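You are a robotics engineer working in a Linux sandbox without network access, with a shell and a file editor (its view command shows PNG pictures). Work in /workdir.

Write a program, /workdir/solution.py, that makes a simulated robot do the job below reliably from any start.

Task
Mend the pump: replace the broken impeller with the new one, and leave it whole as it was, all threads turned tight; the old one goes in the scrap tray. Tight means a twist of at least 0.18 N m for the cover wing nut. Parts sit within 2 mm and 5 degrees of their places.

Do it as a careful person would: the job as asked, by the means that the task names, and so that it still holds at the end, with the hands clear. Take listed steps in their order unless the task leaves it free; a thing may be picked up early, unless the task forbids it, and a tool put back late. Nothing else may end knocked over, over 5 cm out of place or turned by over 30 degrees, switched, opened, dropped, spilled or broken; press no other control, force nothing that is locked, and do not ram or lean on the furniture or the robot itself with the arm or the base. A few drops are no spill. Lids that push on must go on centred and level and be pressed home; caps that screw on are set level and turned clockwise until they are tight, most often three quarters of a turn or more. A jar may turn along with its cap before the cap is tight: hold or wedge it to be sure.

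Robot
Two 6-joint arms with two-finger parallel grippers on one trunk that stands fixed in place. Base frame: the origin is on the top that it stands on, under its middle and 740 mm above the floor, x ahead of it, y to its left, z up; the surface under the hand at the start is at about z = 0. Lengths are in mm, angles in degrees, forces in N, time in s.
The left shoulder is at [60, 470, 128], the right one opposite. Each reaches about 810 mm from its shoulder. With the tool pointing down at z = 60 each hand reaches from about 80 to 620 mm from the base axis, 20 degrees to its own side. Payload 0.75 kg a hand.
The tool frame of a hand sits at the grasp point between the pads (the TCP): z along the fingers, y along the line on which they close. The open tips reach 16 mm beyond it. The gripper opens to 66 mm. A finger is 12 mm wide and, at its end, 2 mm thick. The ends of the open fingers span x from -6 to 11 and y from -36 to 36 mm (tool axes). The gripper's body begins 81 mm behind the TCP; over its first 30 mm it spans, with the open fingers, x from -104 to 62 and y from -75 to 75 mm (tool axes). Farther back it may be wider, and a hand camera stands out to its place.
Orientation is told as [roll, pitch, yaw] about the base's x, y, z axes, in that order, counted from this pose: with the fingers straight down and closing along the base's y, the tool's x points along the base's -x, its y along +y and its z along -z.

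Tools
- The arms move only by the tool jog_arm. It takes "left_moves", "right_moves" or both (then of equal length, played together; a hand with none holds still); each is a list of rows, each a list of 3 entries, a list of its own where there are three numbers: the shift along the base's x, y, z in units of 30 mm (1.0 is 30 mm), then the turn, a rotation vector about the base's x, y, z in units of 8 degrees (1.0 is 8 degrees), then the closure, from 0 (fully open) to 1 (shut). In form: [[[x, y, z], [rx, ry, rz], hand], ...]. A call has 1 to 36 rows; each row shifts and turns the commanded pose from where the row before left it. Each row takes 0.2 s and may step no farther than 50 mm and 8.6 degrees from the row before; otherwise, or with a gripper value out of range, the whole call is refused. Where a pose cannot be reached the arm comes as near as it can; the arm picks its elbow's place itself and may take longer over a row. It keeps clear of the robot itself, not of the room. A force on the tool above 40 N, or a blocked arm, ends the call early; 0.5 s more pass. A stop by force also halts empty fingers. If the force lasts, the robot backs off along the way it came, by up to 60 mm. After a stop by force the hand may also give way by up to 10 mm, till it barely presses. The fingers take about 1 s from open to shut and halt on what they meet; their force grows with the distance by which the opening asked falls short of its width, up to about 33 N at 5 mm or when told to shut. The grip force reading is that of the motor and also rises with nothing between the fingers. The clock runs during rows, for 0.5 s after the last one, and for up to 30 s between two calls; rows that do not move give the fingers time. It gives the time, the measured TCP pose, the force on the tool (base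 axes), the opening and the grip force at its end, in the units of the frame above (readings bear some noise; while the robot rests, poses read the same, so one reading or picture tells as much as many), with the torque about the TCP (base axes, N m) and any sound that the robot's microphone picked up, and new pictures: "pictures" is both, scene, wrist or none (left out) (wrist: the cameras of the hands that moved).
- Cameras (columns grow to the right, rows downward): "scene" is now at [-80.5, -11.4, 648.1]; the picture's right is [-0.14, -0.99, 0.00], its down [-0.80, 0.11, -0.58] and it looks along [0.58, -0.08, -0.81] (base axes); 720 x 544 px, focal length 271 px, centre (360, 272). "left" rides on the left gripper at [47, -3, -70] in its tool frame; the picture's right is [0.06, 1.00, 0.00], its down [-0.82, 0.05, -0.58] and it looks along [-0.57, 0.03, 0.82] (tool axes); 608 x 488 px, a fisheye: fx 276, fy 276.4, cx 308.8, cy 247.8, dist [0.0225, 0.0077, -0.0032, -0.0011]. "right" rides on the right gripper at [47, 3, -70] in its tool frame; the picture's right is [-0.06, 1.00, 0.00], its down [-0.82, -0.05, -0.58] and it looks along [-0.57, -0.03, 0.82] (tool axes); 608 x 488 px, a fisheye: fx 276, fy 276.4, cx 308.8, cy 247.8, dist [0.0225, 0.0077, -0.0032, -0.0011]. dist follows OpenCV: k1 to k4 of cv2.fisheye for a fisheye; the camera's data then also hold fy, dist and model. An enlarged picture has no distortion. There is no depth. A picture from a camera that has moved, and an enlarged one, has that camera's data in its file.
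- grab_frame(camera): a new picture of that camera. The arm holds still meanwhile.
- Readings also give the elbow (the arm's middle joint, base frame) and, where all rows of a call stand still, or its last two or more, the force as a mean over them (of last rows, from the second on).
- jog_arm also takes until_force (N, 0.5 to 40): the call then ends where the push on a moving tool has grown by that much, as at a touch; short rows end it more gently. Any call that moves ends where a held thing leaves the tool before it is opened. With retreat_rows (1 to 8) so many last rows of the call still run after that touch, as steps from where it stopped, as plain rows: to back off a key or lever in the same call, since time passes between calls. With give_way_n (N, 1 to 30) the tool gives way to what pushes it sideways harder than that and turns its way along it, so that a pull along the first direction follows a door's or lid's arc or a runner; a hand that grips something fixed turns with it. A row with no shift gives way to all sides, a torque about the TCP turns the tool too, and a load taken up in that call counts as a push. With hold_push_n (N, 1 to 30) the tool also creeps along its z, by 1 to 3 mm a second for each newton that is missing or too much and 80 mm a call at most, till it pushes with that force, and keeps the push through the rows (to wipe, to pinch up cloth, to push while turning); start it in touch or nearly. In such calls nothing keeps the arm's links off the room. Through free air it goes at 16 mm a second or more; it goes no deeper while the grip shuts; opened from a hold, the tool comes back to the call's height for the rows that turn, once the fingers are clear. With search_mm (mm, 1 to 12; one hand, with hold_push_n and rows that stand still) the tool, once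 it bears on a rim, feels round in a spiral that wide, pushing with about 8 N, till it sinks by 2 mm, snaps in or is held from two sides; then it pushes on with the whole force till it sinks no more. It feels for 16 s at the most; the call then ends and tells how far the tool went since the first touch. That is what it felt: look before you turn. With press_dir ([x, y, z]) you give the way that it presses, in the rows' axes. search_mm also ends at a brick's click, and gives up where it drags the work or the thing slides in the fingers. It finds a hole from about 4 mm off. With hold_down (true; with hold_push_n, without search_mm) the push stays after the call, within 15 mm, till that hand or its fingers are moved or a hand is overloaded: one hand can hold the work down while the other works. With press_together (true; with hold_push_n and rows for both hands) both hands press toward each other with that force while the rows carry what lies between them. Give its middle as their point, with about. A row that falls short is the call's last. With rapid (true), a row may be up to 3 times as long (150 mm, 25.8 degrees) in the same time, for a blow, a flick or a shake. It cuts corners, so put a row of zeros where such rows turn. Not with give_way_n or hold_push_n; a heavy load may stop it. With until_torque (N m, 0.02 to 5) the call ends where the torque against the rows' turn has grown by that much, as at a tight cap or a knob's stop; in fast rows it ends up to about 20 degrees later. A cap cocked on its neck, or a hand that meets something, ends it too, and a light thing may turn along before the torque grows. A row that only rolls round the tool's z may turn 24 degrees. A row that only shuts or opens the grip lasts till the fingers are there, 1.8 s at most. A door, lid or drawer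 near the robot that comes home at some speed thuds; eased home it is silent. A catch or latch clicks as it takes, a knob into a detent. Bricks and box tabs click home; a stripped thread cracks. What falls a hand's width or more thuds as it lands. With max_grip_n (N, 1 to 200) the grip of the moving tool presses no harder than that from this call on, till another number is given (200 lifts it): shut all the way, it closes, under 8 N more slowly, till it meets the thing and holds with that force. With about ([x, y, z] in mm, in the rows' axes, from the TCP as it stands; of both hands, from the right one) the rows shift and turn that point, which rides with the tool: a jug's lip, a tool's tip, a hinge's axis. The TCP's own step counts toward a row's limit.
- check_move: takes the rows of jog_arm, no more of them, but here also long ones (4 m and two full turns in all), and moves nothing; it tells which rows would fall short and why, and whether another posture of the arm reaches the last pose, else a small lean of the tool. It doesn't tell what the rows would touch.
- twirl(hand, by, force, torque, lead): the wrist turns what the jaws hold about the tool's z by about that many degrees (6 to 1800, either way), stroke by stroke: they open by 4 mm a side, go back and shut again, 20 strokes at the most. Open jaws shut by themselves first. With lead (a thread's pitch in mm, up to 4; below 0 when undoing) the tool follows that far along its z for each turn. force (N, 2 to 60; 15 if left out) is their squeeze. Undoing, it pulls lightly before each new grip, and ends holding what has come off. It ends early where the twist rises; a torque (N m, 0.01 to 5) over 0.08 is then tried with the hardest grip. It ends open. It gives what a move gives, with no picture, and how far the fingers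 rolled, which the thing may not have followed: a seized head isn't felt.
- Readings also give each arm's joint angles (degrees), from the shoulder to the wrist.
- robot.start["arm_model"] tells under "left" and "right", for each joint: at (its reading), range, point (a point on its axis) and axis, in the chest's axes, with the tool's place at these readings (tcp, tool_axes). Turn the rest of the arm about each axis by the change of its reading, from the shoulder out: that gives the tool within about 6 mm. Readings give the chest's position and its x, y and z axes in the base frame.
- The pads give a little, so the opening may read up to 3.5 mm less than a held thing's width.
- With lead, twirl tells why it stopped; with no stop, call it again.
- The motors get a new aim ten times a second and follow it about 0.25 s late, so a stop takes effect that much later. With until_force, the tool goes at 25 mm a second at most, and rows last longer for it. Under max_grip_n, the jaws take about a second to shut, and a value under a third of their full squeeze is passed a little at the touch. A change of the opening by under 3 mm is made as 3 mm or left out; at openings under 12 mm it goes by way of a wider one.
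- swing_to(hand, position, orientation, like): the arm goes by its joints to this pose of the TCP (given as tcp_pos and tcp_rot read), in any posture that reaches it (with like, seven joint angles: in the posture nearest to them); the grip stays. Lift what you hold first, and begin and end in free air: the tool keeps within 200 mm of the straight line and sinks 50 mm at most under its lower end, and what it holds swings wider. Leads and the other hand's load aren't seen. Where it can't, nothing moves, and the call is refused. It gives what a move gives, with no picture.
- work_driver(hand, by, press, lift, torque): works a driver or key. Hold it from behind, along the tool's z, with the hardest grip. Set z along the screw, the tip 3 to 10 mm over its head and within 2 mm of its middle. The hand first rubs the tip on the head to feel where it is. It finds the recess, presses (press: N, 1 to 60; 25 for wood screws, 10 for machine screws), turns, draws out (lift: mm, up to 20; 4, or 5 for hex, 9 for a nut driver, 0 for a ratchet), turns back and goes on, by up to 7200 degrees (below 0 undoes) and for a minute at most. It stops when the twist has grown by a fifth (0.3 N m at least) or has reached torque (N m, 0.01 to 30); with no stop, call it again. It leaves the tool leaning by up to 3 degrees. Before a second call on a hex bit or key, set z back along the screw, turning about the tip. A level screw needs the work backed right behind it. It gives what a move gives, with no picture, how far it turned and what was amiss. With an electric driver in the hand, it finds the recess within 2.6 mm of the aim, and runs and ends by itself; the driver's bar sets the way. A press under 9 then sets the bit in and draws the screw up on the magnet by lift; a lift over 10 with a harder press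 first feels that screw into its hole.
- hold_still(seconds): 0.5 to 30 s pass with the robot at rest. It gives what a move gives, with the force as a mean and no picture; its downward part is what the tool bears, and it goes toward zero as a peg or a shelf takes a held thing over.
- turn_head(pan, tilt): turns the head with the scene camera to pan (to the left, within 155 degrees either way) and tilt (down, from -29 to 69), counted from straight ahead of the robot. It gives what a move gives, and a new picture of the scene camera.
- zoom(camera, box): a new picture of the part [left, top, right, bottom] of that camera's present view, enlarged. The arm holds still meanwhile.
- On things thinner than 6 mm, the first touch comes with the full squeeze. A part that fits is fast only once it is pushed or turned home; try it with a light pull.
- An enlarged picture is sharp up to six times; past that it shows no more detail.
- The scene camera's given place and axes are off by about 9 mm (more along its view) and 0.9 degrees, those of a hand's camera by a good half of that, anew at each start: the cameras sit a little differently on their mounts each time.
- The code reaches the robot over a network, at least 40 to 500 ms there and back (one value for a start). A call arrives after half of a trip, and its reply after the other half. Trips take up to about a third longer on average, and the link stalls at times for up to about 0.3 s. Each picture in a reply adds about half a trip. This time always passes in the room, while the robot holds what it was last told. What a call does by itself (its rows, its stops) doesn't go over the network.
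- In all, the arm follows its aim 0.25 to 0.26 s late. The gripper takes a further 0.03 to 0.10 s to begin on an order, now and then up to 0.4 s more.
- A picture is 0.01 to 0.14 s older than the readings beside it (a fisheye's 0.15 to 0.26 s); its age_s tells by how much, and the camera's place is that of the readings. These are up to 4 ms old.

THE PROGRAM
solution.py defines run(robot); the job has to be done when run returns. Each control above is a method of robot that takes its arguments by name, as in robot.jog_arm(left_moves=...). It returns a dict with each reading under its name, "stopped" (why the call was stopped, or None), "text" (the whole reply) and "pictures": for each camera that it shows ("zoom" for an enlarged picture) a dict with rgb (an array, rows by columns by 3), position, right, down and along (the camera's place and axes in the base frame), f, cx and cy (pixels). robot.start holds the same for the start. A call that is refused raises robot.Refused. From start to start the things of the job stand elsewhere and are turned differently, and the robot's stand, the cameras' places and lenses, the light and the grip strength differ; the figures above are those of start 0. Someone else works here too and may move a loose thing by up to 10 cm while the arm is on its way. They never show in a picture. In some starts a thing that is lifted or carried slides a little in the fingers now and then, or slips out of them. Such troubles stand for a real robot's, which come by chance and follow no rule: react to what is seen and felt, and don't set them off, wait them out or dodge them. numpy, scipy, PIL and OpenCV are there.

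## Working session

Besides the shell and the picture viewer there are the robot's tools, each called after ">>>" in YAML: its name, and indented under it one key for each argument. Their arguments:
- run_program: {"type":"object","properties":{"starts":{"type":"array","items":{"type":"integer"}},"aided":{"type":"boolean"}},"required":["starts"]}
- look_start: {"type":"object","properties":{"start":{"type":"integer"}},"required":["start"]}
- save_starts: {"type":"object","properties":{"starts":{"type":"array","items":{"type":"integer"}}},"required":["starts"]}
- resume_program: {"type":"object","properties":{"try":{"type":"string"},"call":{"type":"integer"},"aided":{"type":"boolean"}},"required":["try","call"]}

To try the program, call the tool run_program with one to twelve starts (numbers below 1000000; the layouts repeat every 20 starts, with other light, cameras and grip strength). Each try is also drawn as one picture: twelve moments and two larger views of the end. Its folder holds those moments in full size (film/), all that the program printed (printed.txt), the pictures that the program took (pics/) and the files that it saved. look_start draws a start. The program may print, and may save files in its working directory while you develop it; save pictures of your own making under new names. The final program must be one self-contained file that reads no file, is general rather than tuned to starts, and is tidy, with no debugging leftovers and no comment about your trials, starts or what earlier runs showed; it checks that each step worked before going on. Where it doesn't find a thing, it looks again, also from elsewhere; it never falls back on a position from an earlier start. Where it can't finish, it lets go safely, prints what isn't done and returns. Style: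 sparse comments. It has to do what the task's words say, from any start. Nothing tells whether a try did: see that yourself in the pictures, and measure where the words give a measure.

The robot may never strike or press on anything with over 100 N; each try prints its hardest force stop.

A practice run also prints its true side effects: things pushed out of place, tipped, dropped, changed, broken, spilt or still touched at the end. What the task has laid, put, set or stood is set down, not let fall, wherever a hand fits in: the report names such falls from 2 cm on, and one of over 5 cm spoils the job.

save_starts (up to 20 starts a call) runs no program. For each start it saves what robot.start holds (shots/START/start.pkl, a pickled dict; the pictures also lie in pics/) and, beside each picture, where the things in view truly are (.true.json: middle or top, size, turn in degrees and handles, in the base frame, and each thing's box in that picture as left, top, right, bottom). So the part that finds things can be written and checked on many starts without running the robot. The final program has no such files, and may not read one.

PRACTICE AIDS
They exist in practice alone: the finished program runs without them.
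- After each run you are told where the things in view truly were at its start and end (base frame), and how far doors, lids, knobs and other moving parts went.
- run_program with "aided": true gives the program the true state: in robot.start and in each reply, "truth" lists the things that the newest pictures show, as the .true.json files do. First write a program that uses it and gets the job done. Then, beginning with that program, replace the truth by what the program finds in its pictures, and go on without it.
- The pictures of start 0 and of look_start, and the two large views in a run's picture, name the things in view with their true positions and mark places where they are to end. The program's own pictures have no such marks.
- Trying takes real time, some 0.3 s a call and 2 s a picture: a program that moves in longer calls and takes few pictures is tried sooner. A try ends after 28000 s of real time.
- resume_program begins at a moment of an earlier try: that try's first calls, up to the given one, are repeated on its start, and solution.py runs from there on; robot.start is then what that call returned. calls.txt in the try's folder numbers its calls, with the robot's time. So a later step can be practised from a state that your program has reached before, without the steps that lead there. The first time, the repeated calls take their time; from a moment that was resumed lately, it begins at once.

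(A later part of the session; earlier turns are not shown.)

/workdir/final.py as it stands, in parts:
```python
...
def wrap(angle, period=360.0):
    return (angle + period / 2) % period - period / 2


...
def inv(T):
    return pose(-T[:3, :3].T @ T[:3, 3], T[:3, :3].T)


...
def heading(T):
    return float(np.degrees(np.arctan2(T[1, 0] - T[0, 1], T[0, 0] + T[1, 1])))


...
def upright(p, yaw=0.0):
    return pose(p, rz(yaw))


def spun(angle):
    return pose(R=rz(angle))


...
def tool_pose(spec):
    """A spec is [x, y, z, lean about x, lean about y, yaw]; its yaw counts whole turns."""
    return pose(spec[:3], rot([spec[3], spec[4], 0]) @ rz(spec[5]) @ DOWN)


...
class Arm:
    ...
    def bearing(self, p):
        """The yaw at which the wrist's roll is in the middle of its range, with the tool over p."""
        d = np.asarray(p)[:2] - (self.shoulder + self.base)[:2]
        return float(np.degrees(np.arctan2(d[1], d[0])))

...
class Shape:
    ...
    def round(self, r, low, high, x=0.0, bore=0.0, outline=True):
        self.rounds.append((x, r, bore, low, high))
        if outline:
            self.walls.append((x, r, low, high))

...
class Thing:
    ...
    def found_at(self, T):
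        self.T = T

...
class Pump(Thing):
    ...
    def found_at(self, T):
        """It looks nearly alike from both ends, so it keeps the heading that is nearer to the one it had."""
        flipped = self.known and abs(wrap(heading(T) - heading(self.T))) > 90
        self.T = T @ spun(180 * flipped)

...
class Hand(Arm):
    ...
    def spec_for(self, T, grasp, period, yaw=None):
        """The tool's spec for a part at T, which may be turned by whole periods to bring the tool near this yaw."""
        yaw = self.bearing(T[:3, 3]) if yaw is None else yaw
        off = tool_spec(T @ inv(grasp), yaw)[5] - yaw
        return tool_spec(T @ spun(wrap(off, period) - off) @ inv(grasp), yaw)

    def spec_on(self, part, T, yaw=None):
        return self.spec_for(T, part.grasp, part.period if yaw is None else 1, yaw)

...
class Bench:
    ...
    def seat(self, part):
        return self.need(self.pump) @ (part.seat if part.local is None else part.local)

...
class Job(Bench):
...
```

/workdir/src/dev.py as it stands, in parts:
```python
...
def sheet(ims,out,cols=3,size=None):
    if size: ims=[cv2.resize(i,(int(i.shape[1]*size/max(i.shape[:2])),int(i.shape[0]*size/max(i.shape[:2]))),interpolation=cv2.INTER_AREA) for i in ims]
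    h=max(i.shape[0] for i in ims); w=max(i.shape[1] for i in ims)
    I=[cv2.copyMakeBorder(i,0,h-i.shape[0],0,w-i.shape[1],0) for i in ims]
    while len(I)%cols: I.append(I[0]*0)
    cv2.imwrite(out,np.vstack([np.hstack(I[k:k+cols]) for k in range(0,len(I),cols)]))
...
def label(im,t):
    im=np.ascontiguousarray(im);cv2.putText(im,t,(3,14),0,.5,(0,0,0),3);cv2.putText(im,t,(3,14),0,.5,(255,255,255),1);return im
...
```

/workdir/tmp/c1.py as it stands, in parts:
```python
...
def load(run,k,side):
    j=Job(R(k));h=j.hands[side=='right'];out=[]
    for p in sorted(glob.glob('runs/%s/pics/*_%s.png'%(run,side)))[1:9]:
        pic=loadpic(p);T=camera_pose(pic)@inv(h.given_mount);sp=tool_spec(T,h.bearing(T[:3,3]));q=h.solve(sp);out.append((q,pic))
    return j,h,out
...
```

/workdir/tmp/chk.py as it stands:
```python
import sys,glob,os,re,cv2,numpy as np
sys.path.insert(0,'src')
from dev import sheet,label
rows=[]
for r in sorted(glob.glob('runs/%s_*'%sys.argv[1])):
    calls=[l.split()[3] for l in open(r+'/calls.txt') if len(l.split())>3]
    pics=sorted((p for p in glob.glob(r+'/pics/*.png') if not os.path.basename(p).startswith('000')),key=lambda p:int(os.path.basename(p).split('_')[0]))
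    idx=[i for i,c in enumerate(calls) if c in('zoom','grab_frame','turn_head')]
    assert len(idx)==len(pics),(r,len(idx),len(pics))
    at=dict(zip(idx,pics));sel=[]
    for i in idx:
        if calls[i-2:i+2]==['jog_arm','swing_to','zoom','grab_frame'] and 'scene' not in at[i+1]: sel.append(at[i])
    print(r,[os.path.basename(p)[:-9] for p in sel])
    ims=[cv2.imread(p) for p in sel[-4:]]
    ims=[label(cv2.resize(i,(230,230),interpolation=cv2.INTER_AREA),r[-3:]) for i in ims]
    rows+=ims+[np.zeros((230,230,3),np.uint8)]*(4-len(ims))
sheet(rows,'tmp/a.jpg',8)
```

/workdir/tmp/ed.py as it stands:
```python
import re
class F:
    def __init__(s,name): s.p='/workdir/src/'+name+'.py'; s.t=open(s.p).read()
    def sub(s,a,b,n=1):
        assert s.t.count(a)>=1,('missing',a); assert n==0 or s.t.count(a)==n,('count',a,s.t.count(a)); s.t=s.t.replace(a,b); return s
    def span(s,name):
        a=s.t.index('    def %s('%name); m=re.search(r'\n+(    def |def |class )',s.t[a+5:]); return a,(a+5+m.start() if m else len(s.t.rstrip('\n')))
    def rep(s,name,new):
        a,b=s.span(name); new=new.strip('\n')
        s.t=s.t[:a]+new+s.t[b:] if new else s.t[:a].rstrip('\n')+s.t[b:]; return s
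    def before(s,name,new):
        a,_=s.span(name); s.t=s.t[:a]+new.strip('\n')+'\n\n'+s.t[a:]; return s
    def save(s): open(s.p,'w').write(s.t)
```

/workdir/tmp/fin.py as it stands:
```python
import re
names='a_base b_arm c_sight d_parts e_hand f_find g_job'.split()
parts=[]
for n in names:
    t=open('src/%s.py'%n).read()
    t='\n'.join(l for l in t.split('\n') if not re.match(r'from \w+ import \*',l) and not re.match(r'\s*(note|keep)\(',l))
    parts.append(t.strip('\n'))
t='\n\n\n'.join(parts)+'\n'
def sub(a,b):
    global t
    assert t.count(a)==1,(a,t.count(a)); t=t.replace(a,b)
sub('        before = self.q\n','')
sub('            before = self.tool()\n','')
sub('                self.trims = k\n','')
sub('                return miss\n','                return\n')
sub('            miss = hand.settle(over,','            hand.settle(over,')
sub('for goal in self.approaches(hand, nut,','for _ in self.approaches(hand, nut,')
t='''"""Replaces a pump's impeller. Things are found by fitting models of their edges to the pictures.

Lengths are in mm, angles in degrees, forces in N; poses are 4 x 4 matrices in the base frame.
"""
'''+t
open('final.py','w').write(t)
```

>>> run_program:
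  starts: [210,211,212,213,214,215,216,218,221,226,237,240]

```text
start 210: the program ran to its end; ended at 1062 s after 812 calls; force stops 0; side effects: none; picture: runs/048_start210/film.png
truly, at the start (base frame, mm): drain pump middle [175.0, 42.0, 59.0], turned -95.0 degrees; new impeller middle [323.0, -207.0, 16.0], turned -87.0 degrees; pump cover middle [166.0, 43.0, 125.0], turned -95.0 degrees; cover wing nut middle [172.0, 103.0, 120.0], turned -95.0 degrees; cover wing nut middle [161.0, -17.0, 120.0], turned -95.0 degrees; scrap tray top [260.0, 248.0, 4.0], turned -98.0 degrees; scrap tray middle [260.0, 248.0, 18.0], turned -98.0 degrees; yellow t-shirt middle [387.0, 486.0, 34.0], its own corners (two of the hem, then the upper outer ends) [[387.0, 417.0, 2.0], [387.0, 474.0, 1.0], [480.0, 515.0, 1.0], [305.0, 427.0, 5.0]], the middle of its top edge [392.0, 577.0, 2.0], 21% lying open; blue parts tray middle [281.0, -259.0, 8.0], turned -87.0 degrees; drain pump leaflet middle [523.0, -93.0, 133.0], turned -93.0 degrees
truly, at the end (base frame, mm): drain pump middle [175.0, 42.0, 59.0], turned -96.0 degrees; lint screen middle [166.0, 43.0, 112.0], turned -96.0 degrees; pump cover middle [165.0, 42.0, 125.0], turned -96.0 degrees; cover wing nut middle [172.0, 102.0, 120.0], turned 70.0 degrees; cover wing nut middle [160.0, -17.0, 120.0], turned 40.0 degrees; broken impeller middle [267.0, 248.0, 16.0], turned -69.0 degrees; scrap tray top [267.0, 248.0, 4.0], turned -100.0 degrees; scrap tray middle [267.0, 248.0, 18.0], turned -100.0 degrees; blue parts tray middle [281.0, -259.0, 8.0], turned -87.0 degrees; yellow t-shirt middle [387.0, 486.0, 34.0], its own corners (two of the hem, then the upper outer ends) [[387.0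, 417.0, 2.0], [387.0, 474.0, 1.0], [480.0, 515.0, 1.0], [305.0, 427.0, 5.0]], the middle of its top edge [392.0, 577.0, 2.0], 21% lying open; drain pump leaflet middle [523.0, -93.0, 133.0], turned -93.0 degrees

start 211: the program ran to its end; ended at 1082 s after 846 calls; force stops 0; side effects: none; picture: runs/048_start211/film.png
truly, at the start (base frame, mm): drain pump middle [273.0, 4.0, 59.0], turned -115.0 degrees; new impeller middle [381.0, -225.0, 16.0], turned -90.0 degrees; lint screen middle [264.0, 8.0, 112.0], turned -115.0 degrees; pump cover middle [264.0, 8.0, 125.0], turned -115.0 degrees; cover wing nut middle [290.0, 62.0, 120.0], turned -115.0 degrees; cover wing nut middle [239.0, -46.0, 120.0], turned -115.0 degrees; scrap tray top [325.0, 196.0, 4.0], turned -82.0 degrees; drain pump leaflet middle [563.0, -36.0, 133.0], turned -90.0 degrees; scrap tray middle [325.0, 196.0, 18.0], turned -82.0 degrees; blue parts tray middle [336.0, -275.0, 8.0], turned -90.0 degrees; yellow t-shirt middle [436.0, 437.0, 34.0], its own corners (two of the hem, then the upper outer ends) [[437.0, 368.0, 2.0], [437.0, 424.0, 1.0], [530.0, 465.0, 1.0], [355.0, 378.0, 5.0]], the middle of its top edge [442.0, 528.0, 2.0], 21% lying open
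truly, at the end (base frame, mm): drain pump middle [271.0, 7.0, 59.0], turned -113.0 degrees; lint screen middle [263.0, 11.0, 112.0], turned -113.0 degrees; pump cover middle [263.0, 10.0, 125.0], turned 67.0 degrees; cover wing nut middle [286.0, 66.0, 120.0], turned 84.0 degrees; cover wing nut middle [240.0, -45.0, 120.0], turned 31.0 degrees; broken impeller middle [324.0, 196.0, 16.0], turned -95.0 degrees; scrap tray top [325.0, 196.0, 4.0], turned -82.0 degrees; blue parts tray middle [336.0, -275.0, 8.0], turned -90.0 degrees; scrap tray middle [325.0, 196.0, 18.0], turned -82.0 degrees; yellow t-shirt middle [436.0, 437.0, 34.0], its own corners (two of the hem, then the upper outer ends) [[437.0, 368.0, 2.0], [437.0, 424.0, 1.0], [530.0, 465.0, 1.0], [355.0, 378.0, 5.0]], the middle of its top edge [442.0, 528.0, 2.0], 21% lying open

start 212: the program ran to its end; ended at 1262 s after 849 calls; force stops 0; side effects: none; picture: runs/048_start212/film.png
truly, at the start (base frame, mm): drain pump middle [252.0, -51.0, 59.0], turned -127.0 degrees; new impeller middle [375.0, -250.0, 16.0], turned -92.0 degrees; lint screen middle [244.0, -45.0, 112.0], turned -127.0 degrees; pump cover middle [244.0, -45.0, 125.0], turned -127.0 degrees; cover wing nut middle [280.0, 3.0, 120.0], turned -127.0 degrees; cover wing nut middle [208.0, -93.0, 120.0], turned -127.0 degrees; scrap tray top [304.0, 158.0, 4.0], turned -67.0 degrees; scrap tray middle [304.0, 158.0, 18.0], turned -67.0 degrees; blue parts tray middle [329.0, -299.0, 8.0], turned -92.0 degrees; drain pump leaflet middle [595.0, -69.0, 133.0], turned -89.0 degrees; yellow t-shirt middle [437.0, 436.0, 34.0], its own corners (two of the hem, then the upper outer ends) [[437.0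, 367.0, 2.0], [437.0, 424.0, 1.0], [530.0, 465.0, 1.0], [355.0, 377.0, 5.0]], the middle of its top edge [442.0, 527.0, 2.0], 21% lying open
truly, at the end (base frame, mm): drain pump middle [252.0, -50.0, 59.0], turned -128.0 degrees; lint screen middle [244.0, -44.0, 112.0], turned -128.0 degrees; pump cover middle [245.0, -44.0, 125.0], turned -128.0 degrees; cover wing nut middle [282.0, 2.0, 120.0], turned 74.0 degrees; cover wing nut middle [207.0, -91.0, 120.0], turned 42.0 degrees; broken impeller middle [306.0, 155.0, 16.0], turned -111.0 degrees; scrap tray top [304.0, 158.0, 4.0], turned -67.0 degrees; blue parts tray middle [329.0, -299.0, 8.0], turned -92.0 degrees; yellow t-shirt middle [437.0, 436.0, 34.0], its own corners (two of the hem, then the upper outer ends) [[437.0, 367.0, 2.0], [437.0, 424.0, 1.0], [530.0, 465.0, 1.0], [355.0, 377.0, 5.0]], the middle of its top edge [442.0, 527.0, 2.0], 21% lying open; scrap tray middle [304.0, 158.0, 18.0], turned -67.0 degrees

start 213: the program ran to its end; ended at 1090 s after 848 calls; force stops 0; side effects: none; picture: runs/048_start213/film.png
truly, at the start (base frame, mm): drain pump middle [302.0, -36.0, 59.0], turned -99.0 degrees; new impeller middle [380.0, -250.0, 16.0], turned -90.0 degrees; lint screen middle [293.0, -35.0, 112.0], turned -99.0 degrees; pump cover middle [293.0, -35.0, 125.0], turned -99.0 degrees; cover wing nut middle [302.0, 24.0, 120.0], turned -99.0 degrees; cover wing nut middle [283.0, -94.0, 120.0], turned -99.0 degrees; scrap tray top [331.0, 180.0, 4.0], turned -73.0 degrees; scrap tray middle [331.0, 180.0, 18.0], turned -73.0 degrees; blue parts tray middle [335.0, -300.0, 8.0], turned -90.0 degrees; drain pump leaflet middle [569.0, -127.0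, 133.0], turned -87.0 degrees; yellow t-shirt middle [437.0, 436.0, 34.0], its own corners (two of the hem, then the upper outer ends) [[437.0, 367.0, 2.0], [437.0, 424.0, 1.0], [530.0, 465.0, 1.0], [355.0, 377.0, 5.0]], the middle of its top edge [442.0, 527.0, 2.0], 21% lying open
truly, at the end (base frame, mm): drain pump middle [303.0, -36.0, 59.0], turned -99.0 degrees; lint screen middle [295.0, -36.0, 112.0], turned -99.0 degrees; pump cover middle [294.0, -34.0, 125.0], turned -99.0 degrees; cover wing nut middle [303.0, 24.0, 120.0], turned 79.0 degrees; cover wing nut middle [285.0, -94.0, 120.0], turned 14.0 degrees; broken impeller middle [332.0, 177.0, 16.0], turned -78.0 degrees; scrap tray top [331.0, 180.0, 4.0], turned -73.0 degrees; blue parts tray middle [335.0, -300.0, 8.0], turned -90.0 degrees; yellow t-shirt middle [437.0, 436.0, 34.0], its own corners (two of the hem, then the upper outer ends) [[437.0, 367.0, 2.0], [437.0, 424.0, 1.0], [530.0, 465.0, 1.0], [355.0, 377.0, 5.0]], the middle of its top edge [442.0, 527.0, 2.0], 21% lying open; scrap tray middle [331.0, 180.0, 18.0], turned -73.0 degrees; drain pump leaflet middle [569.0, -127.0, 133.0], turned -87.0 degrees
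Trouble: the new impeller is not where it was

start 214: the program ran to its end; ended at 1100 s after 865 calls; force stops 0; side effects: none; picture: runs/048_start214/film.png
truly, at the start (base frame, mm): drain pump middle [267.0, -35.0, 59.0], turned -65.0 degrees; new impeller middle [398.0, -257.0, 16.0], turned -82.0 degrees; lint screen middle [259.0, -39.0, 112.0], turned -65.0 degrees; pump cover middle [259.0, -39.0, 125.0], turned -65.0 degrees; cover wing nut middle [233.0, 15.0, 120.0], turned -65.0 degrees; cover wing nut middle [284.0, -93.0, 120.0], turned -65.0 degrees; scrap tray top [314.0, 195.0, 4.0], turned -88.0 degrees; scrap tray middle [314.0, 195.0, 18.0], turned -88.0 degrees; blue parts tray middle [360.0, -312.0, 8.0], turned -82.0 degrees; drain pump leaflet middle [578.0, 68.0, 133.0], turned -91.0 degrees; yellow t-shirt middle [437.0, 436.0, 34.0], its own corners (two of the hem, then the upper outer ends) [[437.0, 367.0, 2.0], [437.0, 424.0, 1.0], [530.0, 465.0, 1.0], [355.0, 377.0, 5.0]], the middle of its top edge [442.0, 527.0, 2.0], 21% lying open
truly, at the end (base frame, mm): drain pump middle [266.0, -36.0, 59.0], turned -65.0 degrees; lint screen middle [258.0, -40.0, 112.0], turned -66.0 degrees; pump cover middle [258.0, -40.0, 125.0], turned -65.0 degrees; cover wing nut middle [233.0, 15.0, 120.0], turned 75.0 degrees; cover wing nut middle [283.0, -94.0, 120.0], turned 18.0 degrees; broken impeller middle [313.0, 195.0, 16.0], turned -42.0 degrees; scrap tray top [314.0, 195.0, 4.0], turned -88.0 degrees; blue parts tray middle [360.0, -312.0, 8.0], turned -82.0 degrees; yellow t-shirt middle [437.0, 436.0, 34.0], its own corners (two of the hem, then the upper outer ends) [[437.0, 367.0, 2.0], [437.0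, 424.0, 1.0], [530.0, 465.0, 1.0], [355.0, 377.0, 5.0]], the middle of its top edge [442.0, 527.0, 2.0], 21% lying open; scrap tray middle [314.0, 195.0, 18.0], turned -88.0 degrees

start 215: the program ran to its end; ended at 1333 s after 862 calls; force stops 0; side effects: none; picture: runs/048_start215/film.png
truly, at the start (base frame, mm): drain pump middle [287.0, 57.0, 59.0], turned -138.0 degrees; new impeller middle [368.0, -194.0, 16.0], turned -88.0 degrees; lint screen middle [281.0, 64.0, 112.0], turned -138.0 degrees; pump cover middle [281.0, 64.0, 125.0], turned -138.0 degrees; cover wing nut middle [326.0, 104.0, 120.0], turned -138.0 degrees; cover wing nut middle [237.0, 24.0, 120.0], turned -138.0 degrees; scrap tray top [366.0, 245.0, 4.0], turned -89.0 degrees; scrap tray middle [366.0, 245.0, 18.0], turned -89.0 degrees; blue parts tray middle [324.0, -246.0, 8.0], turned -88.0 degrees; yellow t-shirt middle [437.0, 486.0, 34.0], its own corners (two of the hem, then the upper outer ends) [[437.0, 417.0, 2.0], [437.0, 474.0, 1.0], [530.0, 515.0, 1.0], [355.0, 427.0, 5.0]], the middle of its top edge [442.0, 577.0, 2.0], 21% lying open; drain pump leaflet middle [577.0, -48.0, 133.0], turned -85.0 degrees
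truly, at the end (base frame, mm): drain pump middle [284.0, 59.0, 59.0], turned -140.0 degrees; pump cover middle [278.0, 66.0, 125.0], turned -141.0 degrees; cover wing nut middle [325.0, 104.0, 120.0], turned 88.0 degrees; cover wing nut middle [232.0, 28.0, 120.0], turned 65.0 degrees; broken impeller middle [366.0, 244.0, 16.0], turned -114.0 degrees; scrap tray top [366.0, 245.0, 4.0], turned -89.0 degrees; blue parts tray middle [324.0, -246.0, 8.0], turned -88.0 degrees; scrap tray middle [366.0, 245.0, 18.0], turned -89.0 degrees; yellow t-shirt middle [437.0, 486.0, 34.0], its own corners (two of the hem, then the upper outer ends) [[437.0, 417.0, 2.0], [437.0, 474.0, 1.0], [530.0, 515.0, 1.0], [355.0, 427.0, 5.0]], the middle of its top edge [442.0, 577.0, 2.0], 21% lying open

start 216: the program ran to its end; ended at 1070 s after 842 calls; force stops 0; side effects: none; picture: runs/048_start216/film.png
truly, at the start (base frame, mm): drain pump middle [292.0, -62.0, 59.0], turned -96.0 degrees; new impeller middle [328.0, -251.0, 16.0], turned -77.0 degrees; lint screen middle [284.0, -62.0, 112.0], turned -96.0 degrees; pump cover middle [284.0, -62.0, 125.0], turned -96.0 degrees; cover wing nut middle [289.0, -2.0, 120.0], turned -96.0 degrees; cover wing nut middle [278.0, -121.0, 120.0], turned -96.0 degrees; scrap tray top [256.0, 140.0, 4.0], turned -97.0 degrees; scrap tray middle [256.0, 140.0, 18.0], turned -97.0 degrees; drain pump leaflet middle [549.0, -3.0, 133.0], turned -89.0 degrees; blue parts tray middle [296.0, -310.0, 8.0], turned -77.0 degrees; yellow t-shirt middle [386.0, 437.0, 34.0], its own corners (two of the hem, then the upper outer ends) [[387.0, 368.0, 2.0], [387.0, 424.0, 1.0], [480.0, 465.0, 1.0], [305.0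, 378.0, 5.0]], the middle of its top edge [392.0, 528.0, 2.0], 21% lying open
truly, at the end (base frame, mm): drain pump middle [290.0, -63.0, 59.0], turned -97.0 degrees; lint screen middle [280.0, -63.0, 112.0], turned -98.0 degrees; pump cover middle [280.0, -62.0, 125.0], turned -97.0 degrees; shaft cap middle [281.0, -62.0, 91.0], turned 30.0 degrees; cover wing nut middle [288.0, -3.0, 120.0], turned 31.0 degrees; cover wing nut middle [273.0, -122.0, 120.0], turned 15.0 degrees; broken impeller middle [256.0, 140.0, 16.0], turned -56.0 degrees; scrap tray top [256.0, 140.0, 4.0], turned -97.0 degrees; blue parts tray middle [296.0, -310.0, 8.0], turned -77.0 degrees; yellow t-shirt middle [386.0, 437.0, 34.0], its own corners (two of the hem, then the upper outer ends) [[387.0, 368.0, 2.0], [387.0, 424.0, 1.0], [480.0, 465.0, 1.0], [305.0, 378.0, 5.0]], the middle of its top edge [392.0, 528.0, 2.0], 21% lying open; scrap tray middle [256.0, 140.0, 18.0], turned -97.0 degrees

start 218: the program ran to its end; ended at 1199 s after 896 calls; force stops 0; side effects: none; picture: runs/048_start218/film.png
truly, at the start (base frame, mm): drain pump middle [363.0, -10.0, 59.0], turned -130.0 degrees; new impeller middle [382.0, -234.0, 16.0], turned -102.0 degrees; pump cover middle [356.0, -4.0, 125.0], turned -130.0 degrees; cover wing nut middle [395.0, 42.0, 120.0], turned -130.0 degrees; cover wing nut middle [318.0, -50.0, 120.0], turned -130.0 degrees; scrap tray top [366.0, 195.0, 4.0], turned -87.0 degrees; scrap tray middle [366.0, 195.0, 18.0], turned -87.0 degrees; blue parts tray middle [328.0, -274.0, 8.0], turned -102.0 degrees; drain pump leaflet middle [597.0, 27.0, 133.0], turned -89.0 degrees; yellow t-shirt middle [436.0, 437.0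, 34.0], its own corners (two of the hem, then the upper outer ends) [[437.0, 368.0, 2.0], [437.0, 424.0, 1.0], [530.0, 465.0, 1.0], [355.0, 378.0, 5.0]], the middle of its top edge [442.0, 528.0, 2.0], 21% lying open
truly, at the end (base frame, mm): drain pump middle [365.0, -5.0, 59.0], turned -129.0 degrees; lint screen middle [358.0, 1.0, 112.0], turned -129.0 degrees; pump cover middle [358.0, 1.0, 125.0], turned -129.0 degrees; cover wing nut middle [396.0, 47.0, 120.0], turned 87.0 degrees; cover wing nut middle [320.0, -46.0, 120.0], turned 21.0 degrees; broken impeller middle [366.0, 197.0, 16.0], turned -67.0 degrees; scrap tray top [366.0, 195.0, 4.0], turned -87.0 degrees; blue parts tray middle [328.0, -274.0, 8.0], turned -102.0 degrees; yellow t-shirt middle [436.0, 437.0, 34.0], its own corners (two of the hem, then the upper outer ends) [[437.0, 368.0, 2.0], [437.0, 424.0, 1.0], [530.0, 465.0, 1.0], [355.0, 378.0, 5.0]], the middle of its top edge [442.0, 528.0, 2.0], 21% lying open; scrap tray middle [366.0, 195.0, 18.0], turned -87.0 degrees
Trouble: the new impeller is not where it was

start 221: the program ran to its end; ended at 1212 s after 854 calls; force stops 0; side effects: none; picture: runs/048_start221/film.png
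truly, at the start (base frame, mm): drain pump middle [392.0, -23.0, 59.0], turned -71.0 degrees; new impeller middle [379.0, -243.0, 16.0], turned -81.0 degrees; pump cover middle [383.0, -26.0, 125.0], turned -71.0 degrees; cover wing nut middle [364.0, 30.0, 120.0], turned -71.0 degrees; cover wing nut middle [403.0, -83.0, 120.0], turned -71.0 degrees; scrap tray top [316.0, 185.0, 4.0], turned -89.0 degrees; scrap tray middle [316.0, 185.0, 18.0], turned -89.0 degrees; blue parts tray middle [342.0, -299.0, 8.0], turned -81.0 degrees; drain pump leaflet middle [600.0, -52.0, 133.0], turned -91.0 degrees; yellow t-shirt middle [436.0, 437.0, 34.0], its own corners (two of the hem, then the upper outer ends) [[437.0, 368.0, 2.0], [437.0, 424.0, 1.0], [530.0, 465.0, 1.0], [355.0, 378.0, 5.0]], the middle of its top edge [442.0, 528.0, 2.0], 21% lying open
truly, at the end (base frame, mm): drain pump middle [391.0, -25.0, 59.0], turned -72.0 degrees; lint screen middle [382.0, -29.0, 112.0], turned -71.0 degrees; pump cover middle [383.0, -28.0, 125.0], turned -72.0 degrees; cover wing nut middle [364.0, 29.0, 120.0], turned 88.0 degrees; cover wing nut middle [401.0, -85.0, 120.0], turned 5.0 degrees; broken impeller middle [323.0, 185.0, 16.0], turned -25.0 degrees; scrap tray top [322.0, 186.0, 4.0], turned -90.0 degrees; blue parts tray middle [342.0, -299.0, 8.0], turned -81.0 degrees; yellow t-shirt middle [436.0, 437.0, 34.0], its own corners (two of the hem, then the upper outer ends) [[437.0, 368.0, 2.0], [437.0, 424.0, 1.0], [530.0, 465.0, 1.0], [355.0, 378.0, 5.0]], the middle of its top edge [442.0, 528.0, 2.0], 21% lying open; scrap tray middle [322.0, 186.0, 18.0], turned -90.0 degrees

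start 226: the program ran to its end; ended at 1386 s after 916 calls; force stops 0; side effects: none; picture: runs/048_start226/film.png
truly, at the start (base frame, mm): drain pump middle [334.0, -55.0, 59.0], turned -109.0 degrees; new impeller middle [325.0, -250.0, 16.0], turned -90.0 degrees; lint screen middle [325.0, -52.0, 112.0], turned -109.0 degrees; pump cover middle [325.0, -52.0, 125.0], turned -109.0 degrees; cover wing nut middle [345.0, 4.0, 120.0], turned -109.0 degrees; cover wing nut middle [306.0, -109.0, 120.0], turned -109.0 degrees; scrap tray top [308.0, 183.0, 4.0], turned -119.0 degrees; scrap tray middle [308.0, 183.0, 18.0], turned -119.0 degrees; blue parts tray middle [280.0, -300.0, 8.0], turned -90.0 degrees; drain pump leaflet middle [545.0, -88.0, 133.0], turned -88.0 degrees; yellow t-shirt middle [386.0, 437.0, 34.0], its own corners (two of the hem, then the upper outer ends) [[387.0, 368.0, 2.0], [387.0, 424.0, 1.0], [480.0, 465.0, 1.0], [305.0, 378.0, 5.0]], the middle of its top edge [392.0, 528.0, 2.0], 21% lying open
truly, at the end (base frame, mm): drain pump middle [333.0, -52.0, 59.0], turned -107.0 degrees; lint screen middle [325.0, -49.0, 112.0], turned -108.0 degrees; pump cover middle [324.0, -50.0, 125.0], turned -107.0 degrees; cover wing nut middle [343.0, 8.0, 120.0], turned 58.0 degrees; cover wing nut middle [307.0, -107.0, 120.0], turned -3.0 degrees; broken impeller middle [310.0, 181.0, 16.0], turned -64.0 degrees; scrap tray top [308.0, 183.0, 4.0], turned -119.0 degrees; blue parts tray middle [280.0, -300.0, 8.0], turned -90.0 degrees; yellow t-shirt middle [386.0, 437.0, 34.0], its own corners (two of the hem, then the upper outer ends) [[387.0, 368.0, 2.0], [387.0, 424.0, 1.0], [480.0, 465.0, 1.0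], [305.0, 378.0, 5.0]], the middle of its top edge [392.0, 528.0, 2.0], 21% lying open; scrap tray middle [308.0, 183.0, 18.0], turned -119.0 degrees; drain pump leaflet middle [545.0, -88.0, 133.0], turned -88.0 degrees
Trouble: the cover is not where it was

start 237: the program ran to its end; ended at 1196 s after 842 calls; force stops 0; side effects: none; picture: runs/048_start237/film.png
truly, at the start (base frame, mm): drain pump middle [351.0, -12.0, 59.0], turned -88.0 degrees; new impeller middle [389.0, -239.0, 16.0], turned -91.0 degrees; pump cover middle [342.0, -12.0, 125.0], turned -88.0 degrees; cover wing nut middle [340.0, 48.0, 120.0], turned -88.0 degrees; cover wing nut middle [344.0, -72.0, 120.0], turned -88.0 degrees; scrap tray top [332.0, 186.0, 4.0], turned -60.0 degrees; scrap tray middle [332.0, 186.0, 18.0], turned -60.0 degrees; blue parts tray middle [343.0, -288.0, 8.0], turned -91.0 degrees; drain pump leaflet middle [576.0, -109.0, 133.0], turned -89.0 degrees; yellow t-shirt middle [437.0, 436.0, 34.0], its own corners (two of the hem, then the upper outer ends) [[437.0, 367.0, 2.0], [437.0, 424.0, 1.0], [530.0, 465.0, 1.0], [355.0, 377.0, 5.0]], the middle of its top edge [442.0, 527.0, 2.0], 21% lying open
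truly, at the end (base frame, mm): drain pump middle [350.0, -12.0, 59.0], turned -88.0 degrees; lint screen middle [342.0, -12.0, 112.0], turned -88.0 degrees; pump cover middle [340.0, -13.0, 125.0], turned -88.0 degrees; cover wing nut middle [339.0, 48.0, 120.0], turned 87.0 degrees; cover wing nut middle [343.0, -72.0, 120.0], turned 13.0 degrees; broken impeller middle [332.0, 186.0, 16.0], turned -73.0 degrees; scrap tray top [332.0, 186.0, 4.0], turned -60.0 degrees; blue parts tray middle [343.0, -288.0, 8.0], turned -91.0 degrees; scrap tray middle [332.0, 186.0, 18.0], turned -60.0 degrees; yellow t-shirt middle [437.0, 436.0, 34.0], its own corners (two of the hem, then the upper outer ends) [[437.0, 367.0, 2.0], [437.0, 424.0, 1.0], [530.0, 465.0, 1.0], [355.0, 377.0, 5.0]], the middle of its top edge [442.0, 527.0, 2.0], 21% lying open; drain pump leaflet middle [576.0, -109.0, 133.0], turned -89.0 degrees

start 240: the program ran to its end; ended at 1098 s after 816 calls; force stops 0; side effects: none; picture: runs/048_start240/film.png
truly, at the start (base frame, mm): drain pump middle [218.0, 43.0, 59.0], turned -105.0 degrees; new impeller middle [329.0, -200.0, 16.0], turned -96.0 degrees; pump cover middle [209.0, 45.0, 125.0], turned -105.0 degrees; cover wing nut middle [224.0, 103.0, 120.0], turned -105.0 degrees; cover wing nut middle [194.0, -13.0, 120.0], turned -105.0 degrees; scrap tray top [285.0, 231.0, 4.0], turned -78.0 degrees; scrap tray middle [285.0, 231.0, 18.0], turned -78.0 degrees; yellow t-shirt middle [387.0, 486.0, 34.0], its own corners (two of the hem, then the upper outer ends) [[387.0, 417.0, 2.0], [387.0, 474.0, 1.0], [480.0, 515.0, 1.0], [305.0, 427.0, 5.0]], the middle of its top edge [392.0, 577.0, 2.0],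 21% lying open; drain pump leaflet middle [527.0, 18.0, 133.0], turned -89.0 degrees; blue parts tray middle [279.0, -246.0, 8.0], turned -96.0 degrees
truly, at the end (base frame, mm): drain pump middle [218.0, 41.0, 59.0], turned -105.0 degrees; lint screen middle [209.0, 43.0, 112.0], turned -104.0 degrees; pump cover middle [210.0, 43.0, 125.0], turned -105.0 degrees; cover wing nut middle [224.0, 101.0, 120.0], turned 76.0 degrees; cover wing nut middle [194.0, -15.0, 120.0], turned 41.0 degrees; broken impeller middle [287.0, 230.0, 16.0], turned -81.0 degrees; scrap tray top [287.0, 231.0, 4.0], turned -78.0 degrees; blue parts tray middle [279.0, -246.0, 8.0], turned -96.0 degrees; scrap tray middle [287.0, 231.0, 18.0], turned -78.0 degrees; yellow t-shirt middle [387.0, 486.0, 34.0], its own corners (two of the hem, then the upper outer ends) [[387.0, 417.0, 2.0], [387.0, 474.0, 1.0], [480.0, 515.0, 1.0], [305.0, 427.0, 5.0]], the middle of its top edge [392.0, 577.0, 2.0], 21% lying open
```

```bash
cd /workdir && python3 tmp/chk.py 048 && cat > tmp/chk7.py <<'EOF'
import sys,glob,os,cv2,numpy as np
sys.path.insert(0,'src')
from dev import sheet,label
def pics(s):
    return sorted(glob.glob('runs/048_start%d/pics/*.png'%s),key=lambda p:int(os.path.basename(p).split('_')[0]))
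P=pics(211);print([os.path.basename(p)[:-4] for p in P if 'zoom' not in p][22:])
ims=[]
for f in ('00_','11_'):
    im=cv2.imread(glob.glob('runs/048_start211/film/%s*'%f)[0]);h,w=im.shape[:2]
    ims.append(label(cv2.resize(im[int(.36*h):int(.66*h),int(.38*w):int(.62*w)],(450,425),interpolation=cv2.INTER_CUBIC),'211 '+f))
H=[p for p in P if 'left' in p or 'right' in p]
for p in (H[3],H[-1]): ims.append(label(cv2.resize(cv2.imread(p)[:425,80:530],(450,425)),'211 '+os.path.basename(p)))
for s in (213,218,226):
    S=[p for p in pics(s) if 'scene' in p];print(s,[os.path.basename(p)[:-10] for p in S])
    for p in S[-2:]: ims.append(label(cv2.resize(cv2.imread(p)[120:500,140:590],(450,380)),'%d %s'%(s,os.path.basename(p))))
sheet(ims,'tmp/b.jpg',4)
EOF
python3 tmp/chk7.py
```

```text
runs/048_start210 ['476', '511', '538', '576']
runs/048_start211 ['504', '534', '563', '595']
runs/048_start212 ['511', '538', '578', '613']
runs/048_start213 ['503', '528', '554', '586']
runs/048_start214 ['501', '531', '557', '583']
runs/048_start215 ['520', '547', '578', '609']
runs/048_start216 ['497', '523', '558', '605']
runs/048_start218 ['536', '567', '599', '627']
runs/048_start221 ['519', '551', '578', '610']
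runs/048_start226 ['528', '561', '592', '656']
runs/048_start237 ['494', '521', '547', '583']
runs/048_start240 ['486', '515', '541', '570']
['052_scene', '056_right', '205_scene', '215_scene', '218_left', '359_scene', '369_scene', '370_scene', '373_right', '385_scene', '395_scene', '398_left', '406_scene', '416_scene', '418_left', '426_left', '437_scene', '448_left', '464_left', '488_right', '505_right', '520_left', '535_left', '549_left', '564_left', '580_right', '596_right', '612_left', '756_right']
213 ['000', '006', '008', '010', '054', '196', '206', '341', '351', '364', '374', '385', '395', '418', '470']
218 ['000', '006', '008', '010', '053', '202', '212', '348', '358', '371', '381', '396', '406', '430', '456', '501']
226 ['000', '006', '008', '010', '054', '214', '224', '354', '364', '377', '387', '399', '409', '434', '454', '606']
```

View /workdir/tmp/a.jpg

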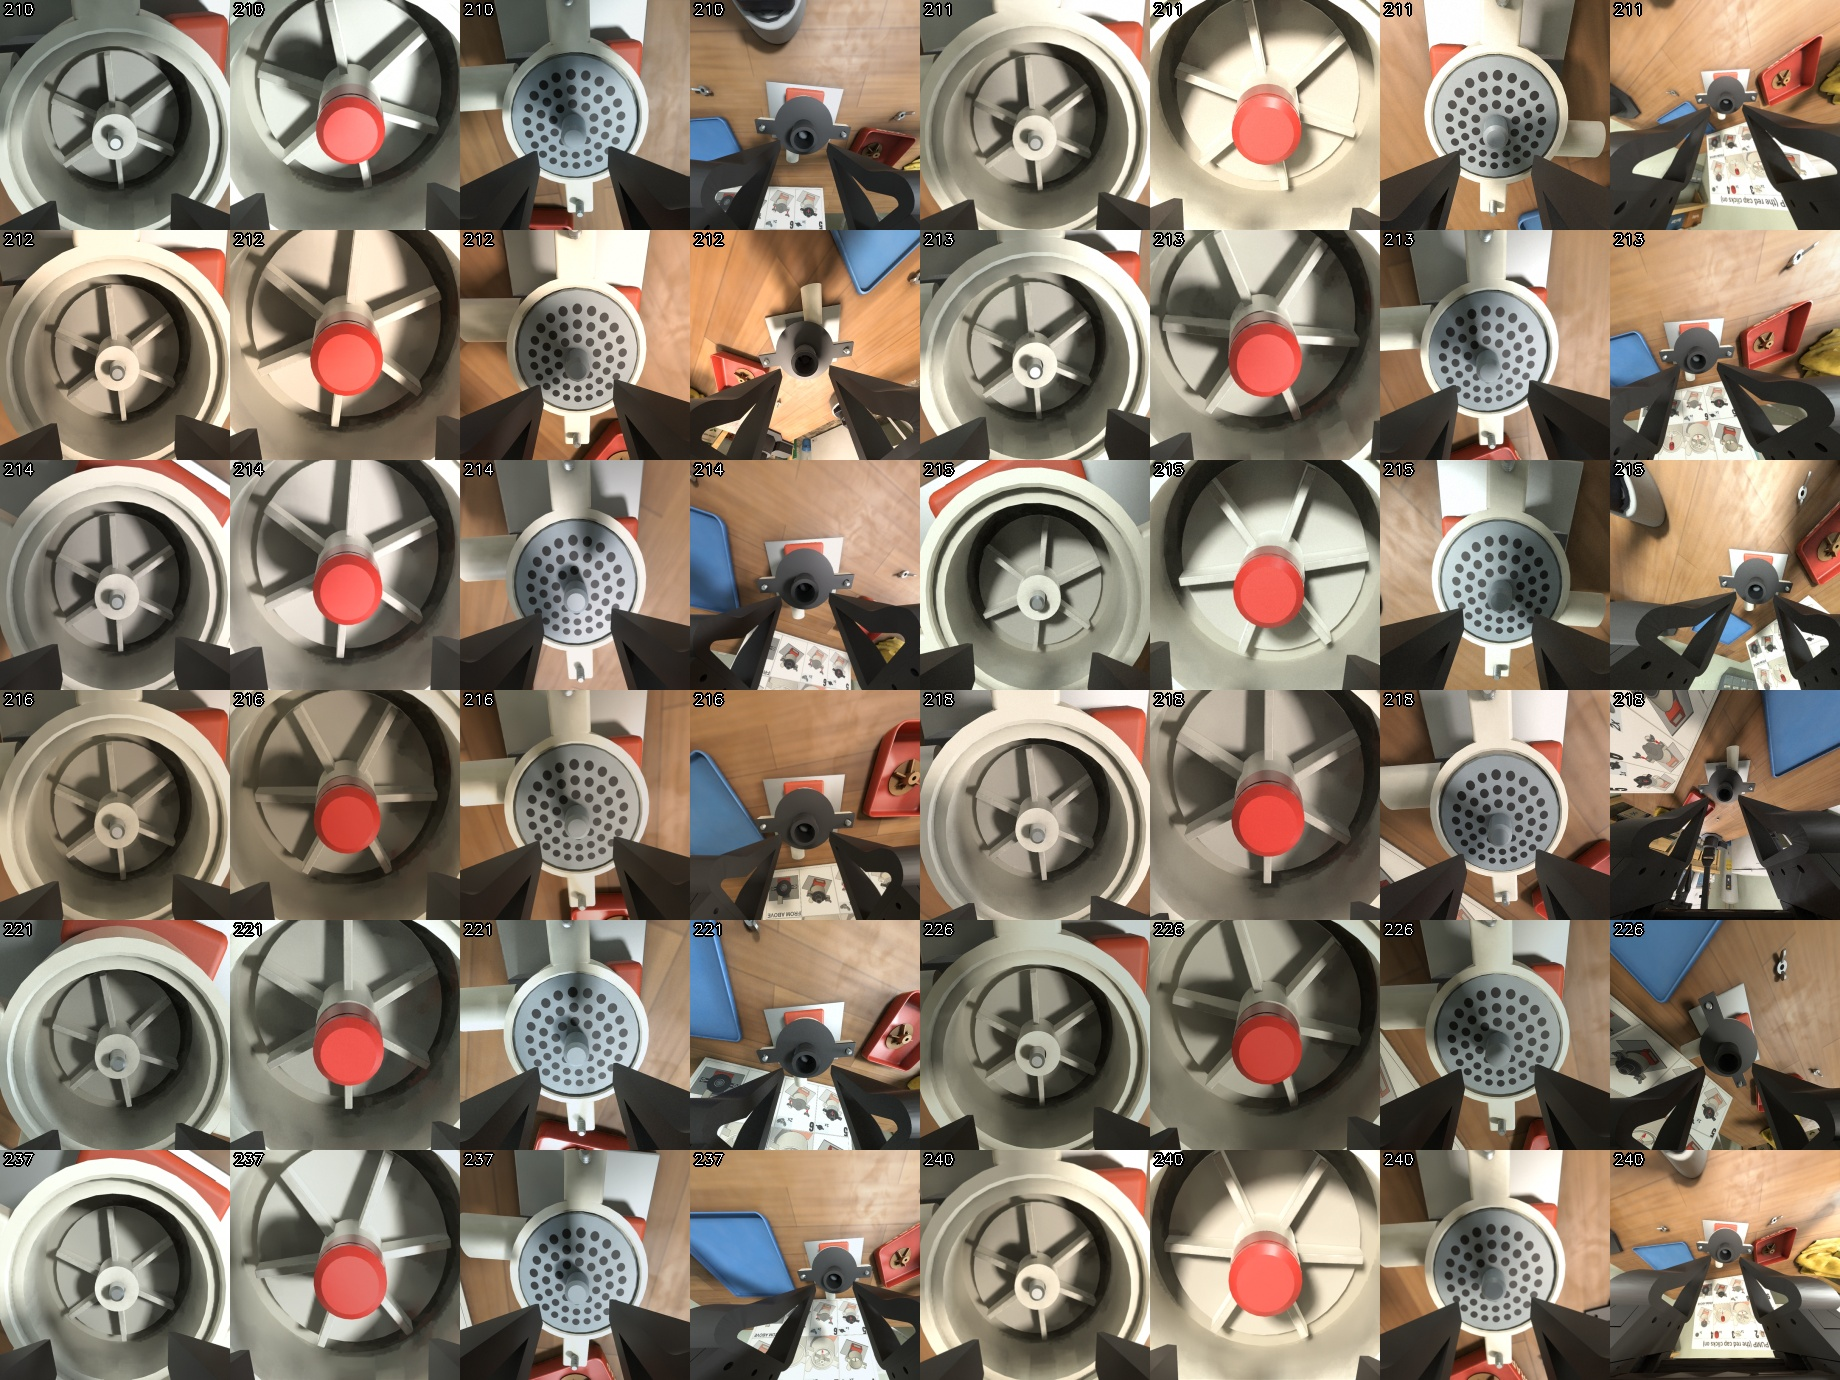

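View /workdir/tmp/b.jpg

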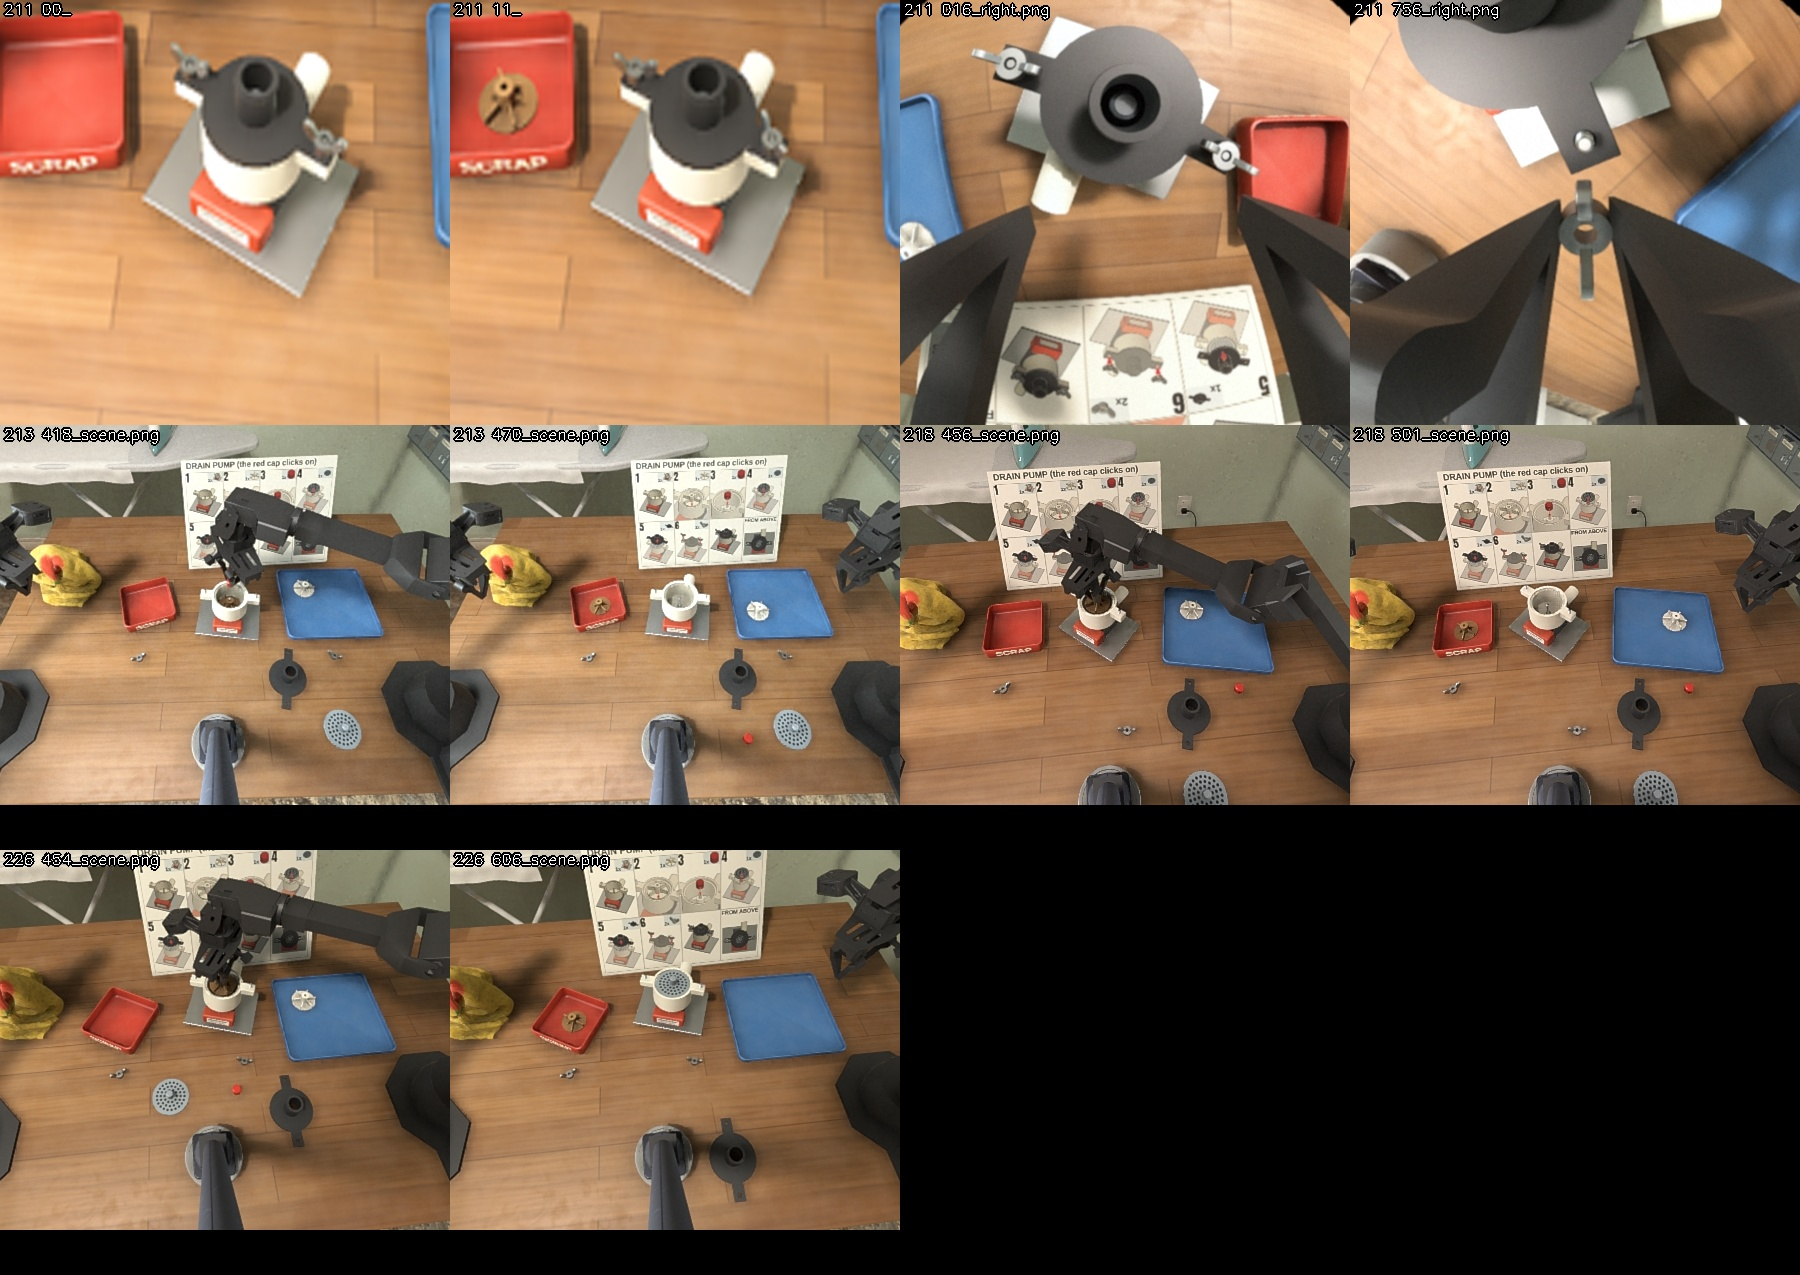

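```bash
cd /workdir && cp final.py old/final_048.py && cat > tmp/e1.py <<'EOF'
from ed import F
F('d_parts').sub('''    def found_at(self, T):
        self.T = T
''','''    def found_at(self, T):
        """Of the headings that look alike, it keeps the one that is nearest to the one it had."""
        turn = heading(T) - heading(self.T)
        self.T = T @ spun(wrap(turn, self.period) - turn)
''').save()
F('g_job').sub('''        period = 1 if isinstance(part, Nut) else part.period
        clear =''','''        period = 1 if isinstance(part, Nut) else part.period
        as_it_was = hand.spec_for(self.seat(part), hand.grasp, 360)
        if period == 180 and abs(as_it_was[5] - hand.bearing(as_it_was)) < 120:
            period = 360
        clear =''').save()
EOF
python3 tmp/e1.py && python3 tmp/fin.py && python3 tmp/lint.py final.py && cp final.py solution.py && diff old/final_048.py solution.py; cp -r src old/src_ctx9d
cat > tmp/chk8.py <<'EOF'
import sys,pickle;sys.path.insert(0,'.')
from final import *
class R:
    def __init__(s,k): s.start=pickle.load(open('shots/%d/start.pkl'%k,'rb'))
j=Job(R(11));h=j.hands[1];c=j.cover;old=new=n=0;worst=0
for yaw in np.arange(-180,180,1.):
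  for drift in (-10,-3,3,10):
    T=upright((264,8,105),yaw);grasp=inv(tool_pose(h.spec_on(c,T)))@T;seat=T@spun(drift)
    a=h.spec_for(seat,grasp,360);period=360 if abs(a[5]-h.bearing(a))<120 else 180
    flip=lambda s:abs(wrap(heading(tool_pose(s)@grasp)-heading(seat)))>1
    s=h.spec_for(seat,grasp,period);old+=flip(h.spec_for(seat,grasp,180));new+=flip(s);n+=1;worst=max(worst,abs(s[5]-h.bearing(s)))
print('flips before/after',old,new,'of',n,'largest wrist roll',round(worst))
c.T=upright((0,0,0),170);c.found_at(upright((50,0,0),-5));print(heading(c.T),c.T[:3,3])
EOF
python3 tmp/chk8.py
```

```text
unused def run
undefined []
long []
760c760,762
<         self.T = T
---
>         """Of the headings that look alike, it keeps the one that is nearest to the one it had."""
>         turn = heading(T) - heading(self.T)
>         self.T = T @ spun(wrap(turn, self.period) - turn)
1596a1599,1601
>         as_it_was = hand.spec_for(self.seat(part), hand.grasp, 360)
>         if period == 180 and abs(as_it_was[5] - hand.bearing(as_it_was)) < 120:
>             period = 360
flips before/after 52 0 of 1440 largest wrist roll 100
175.0 [50.  0.  0.]
```

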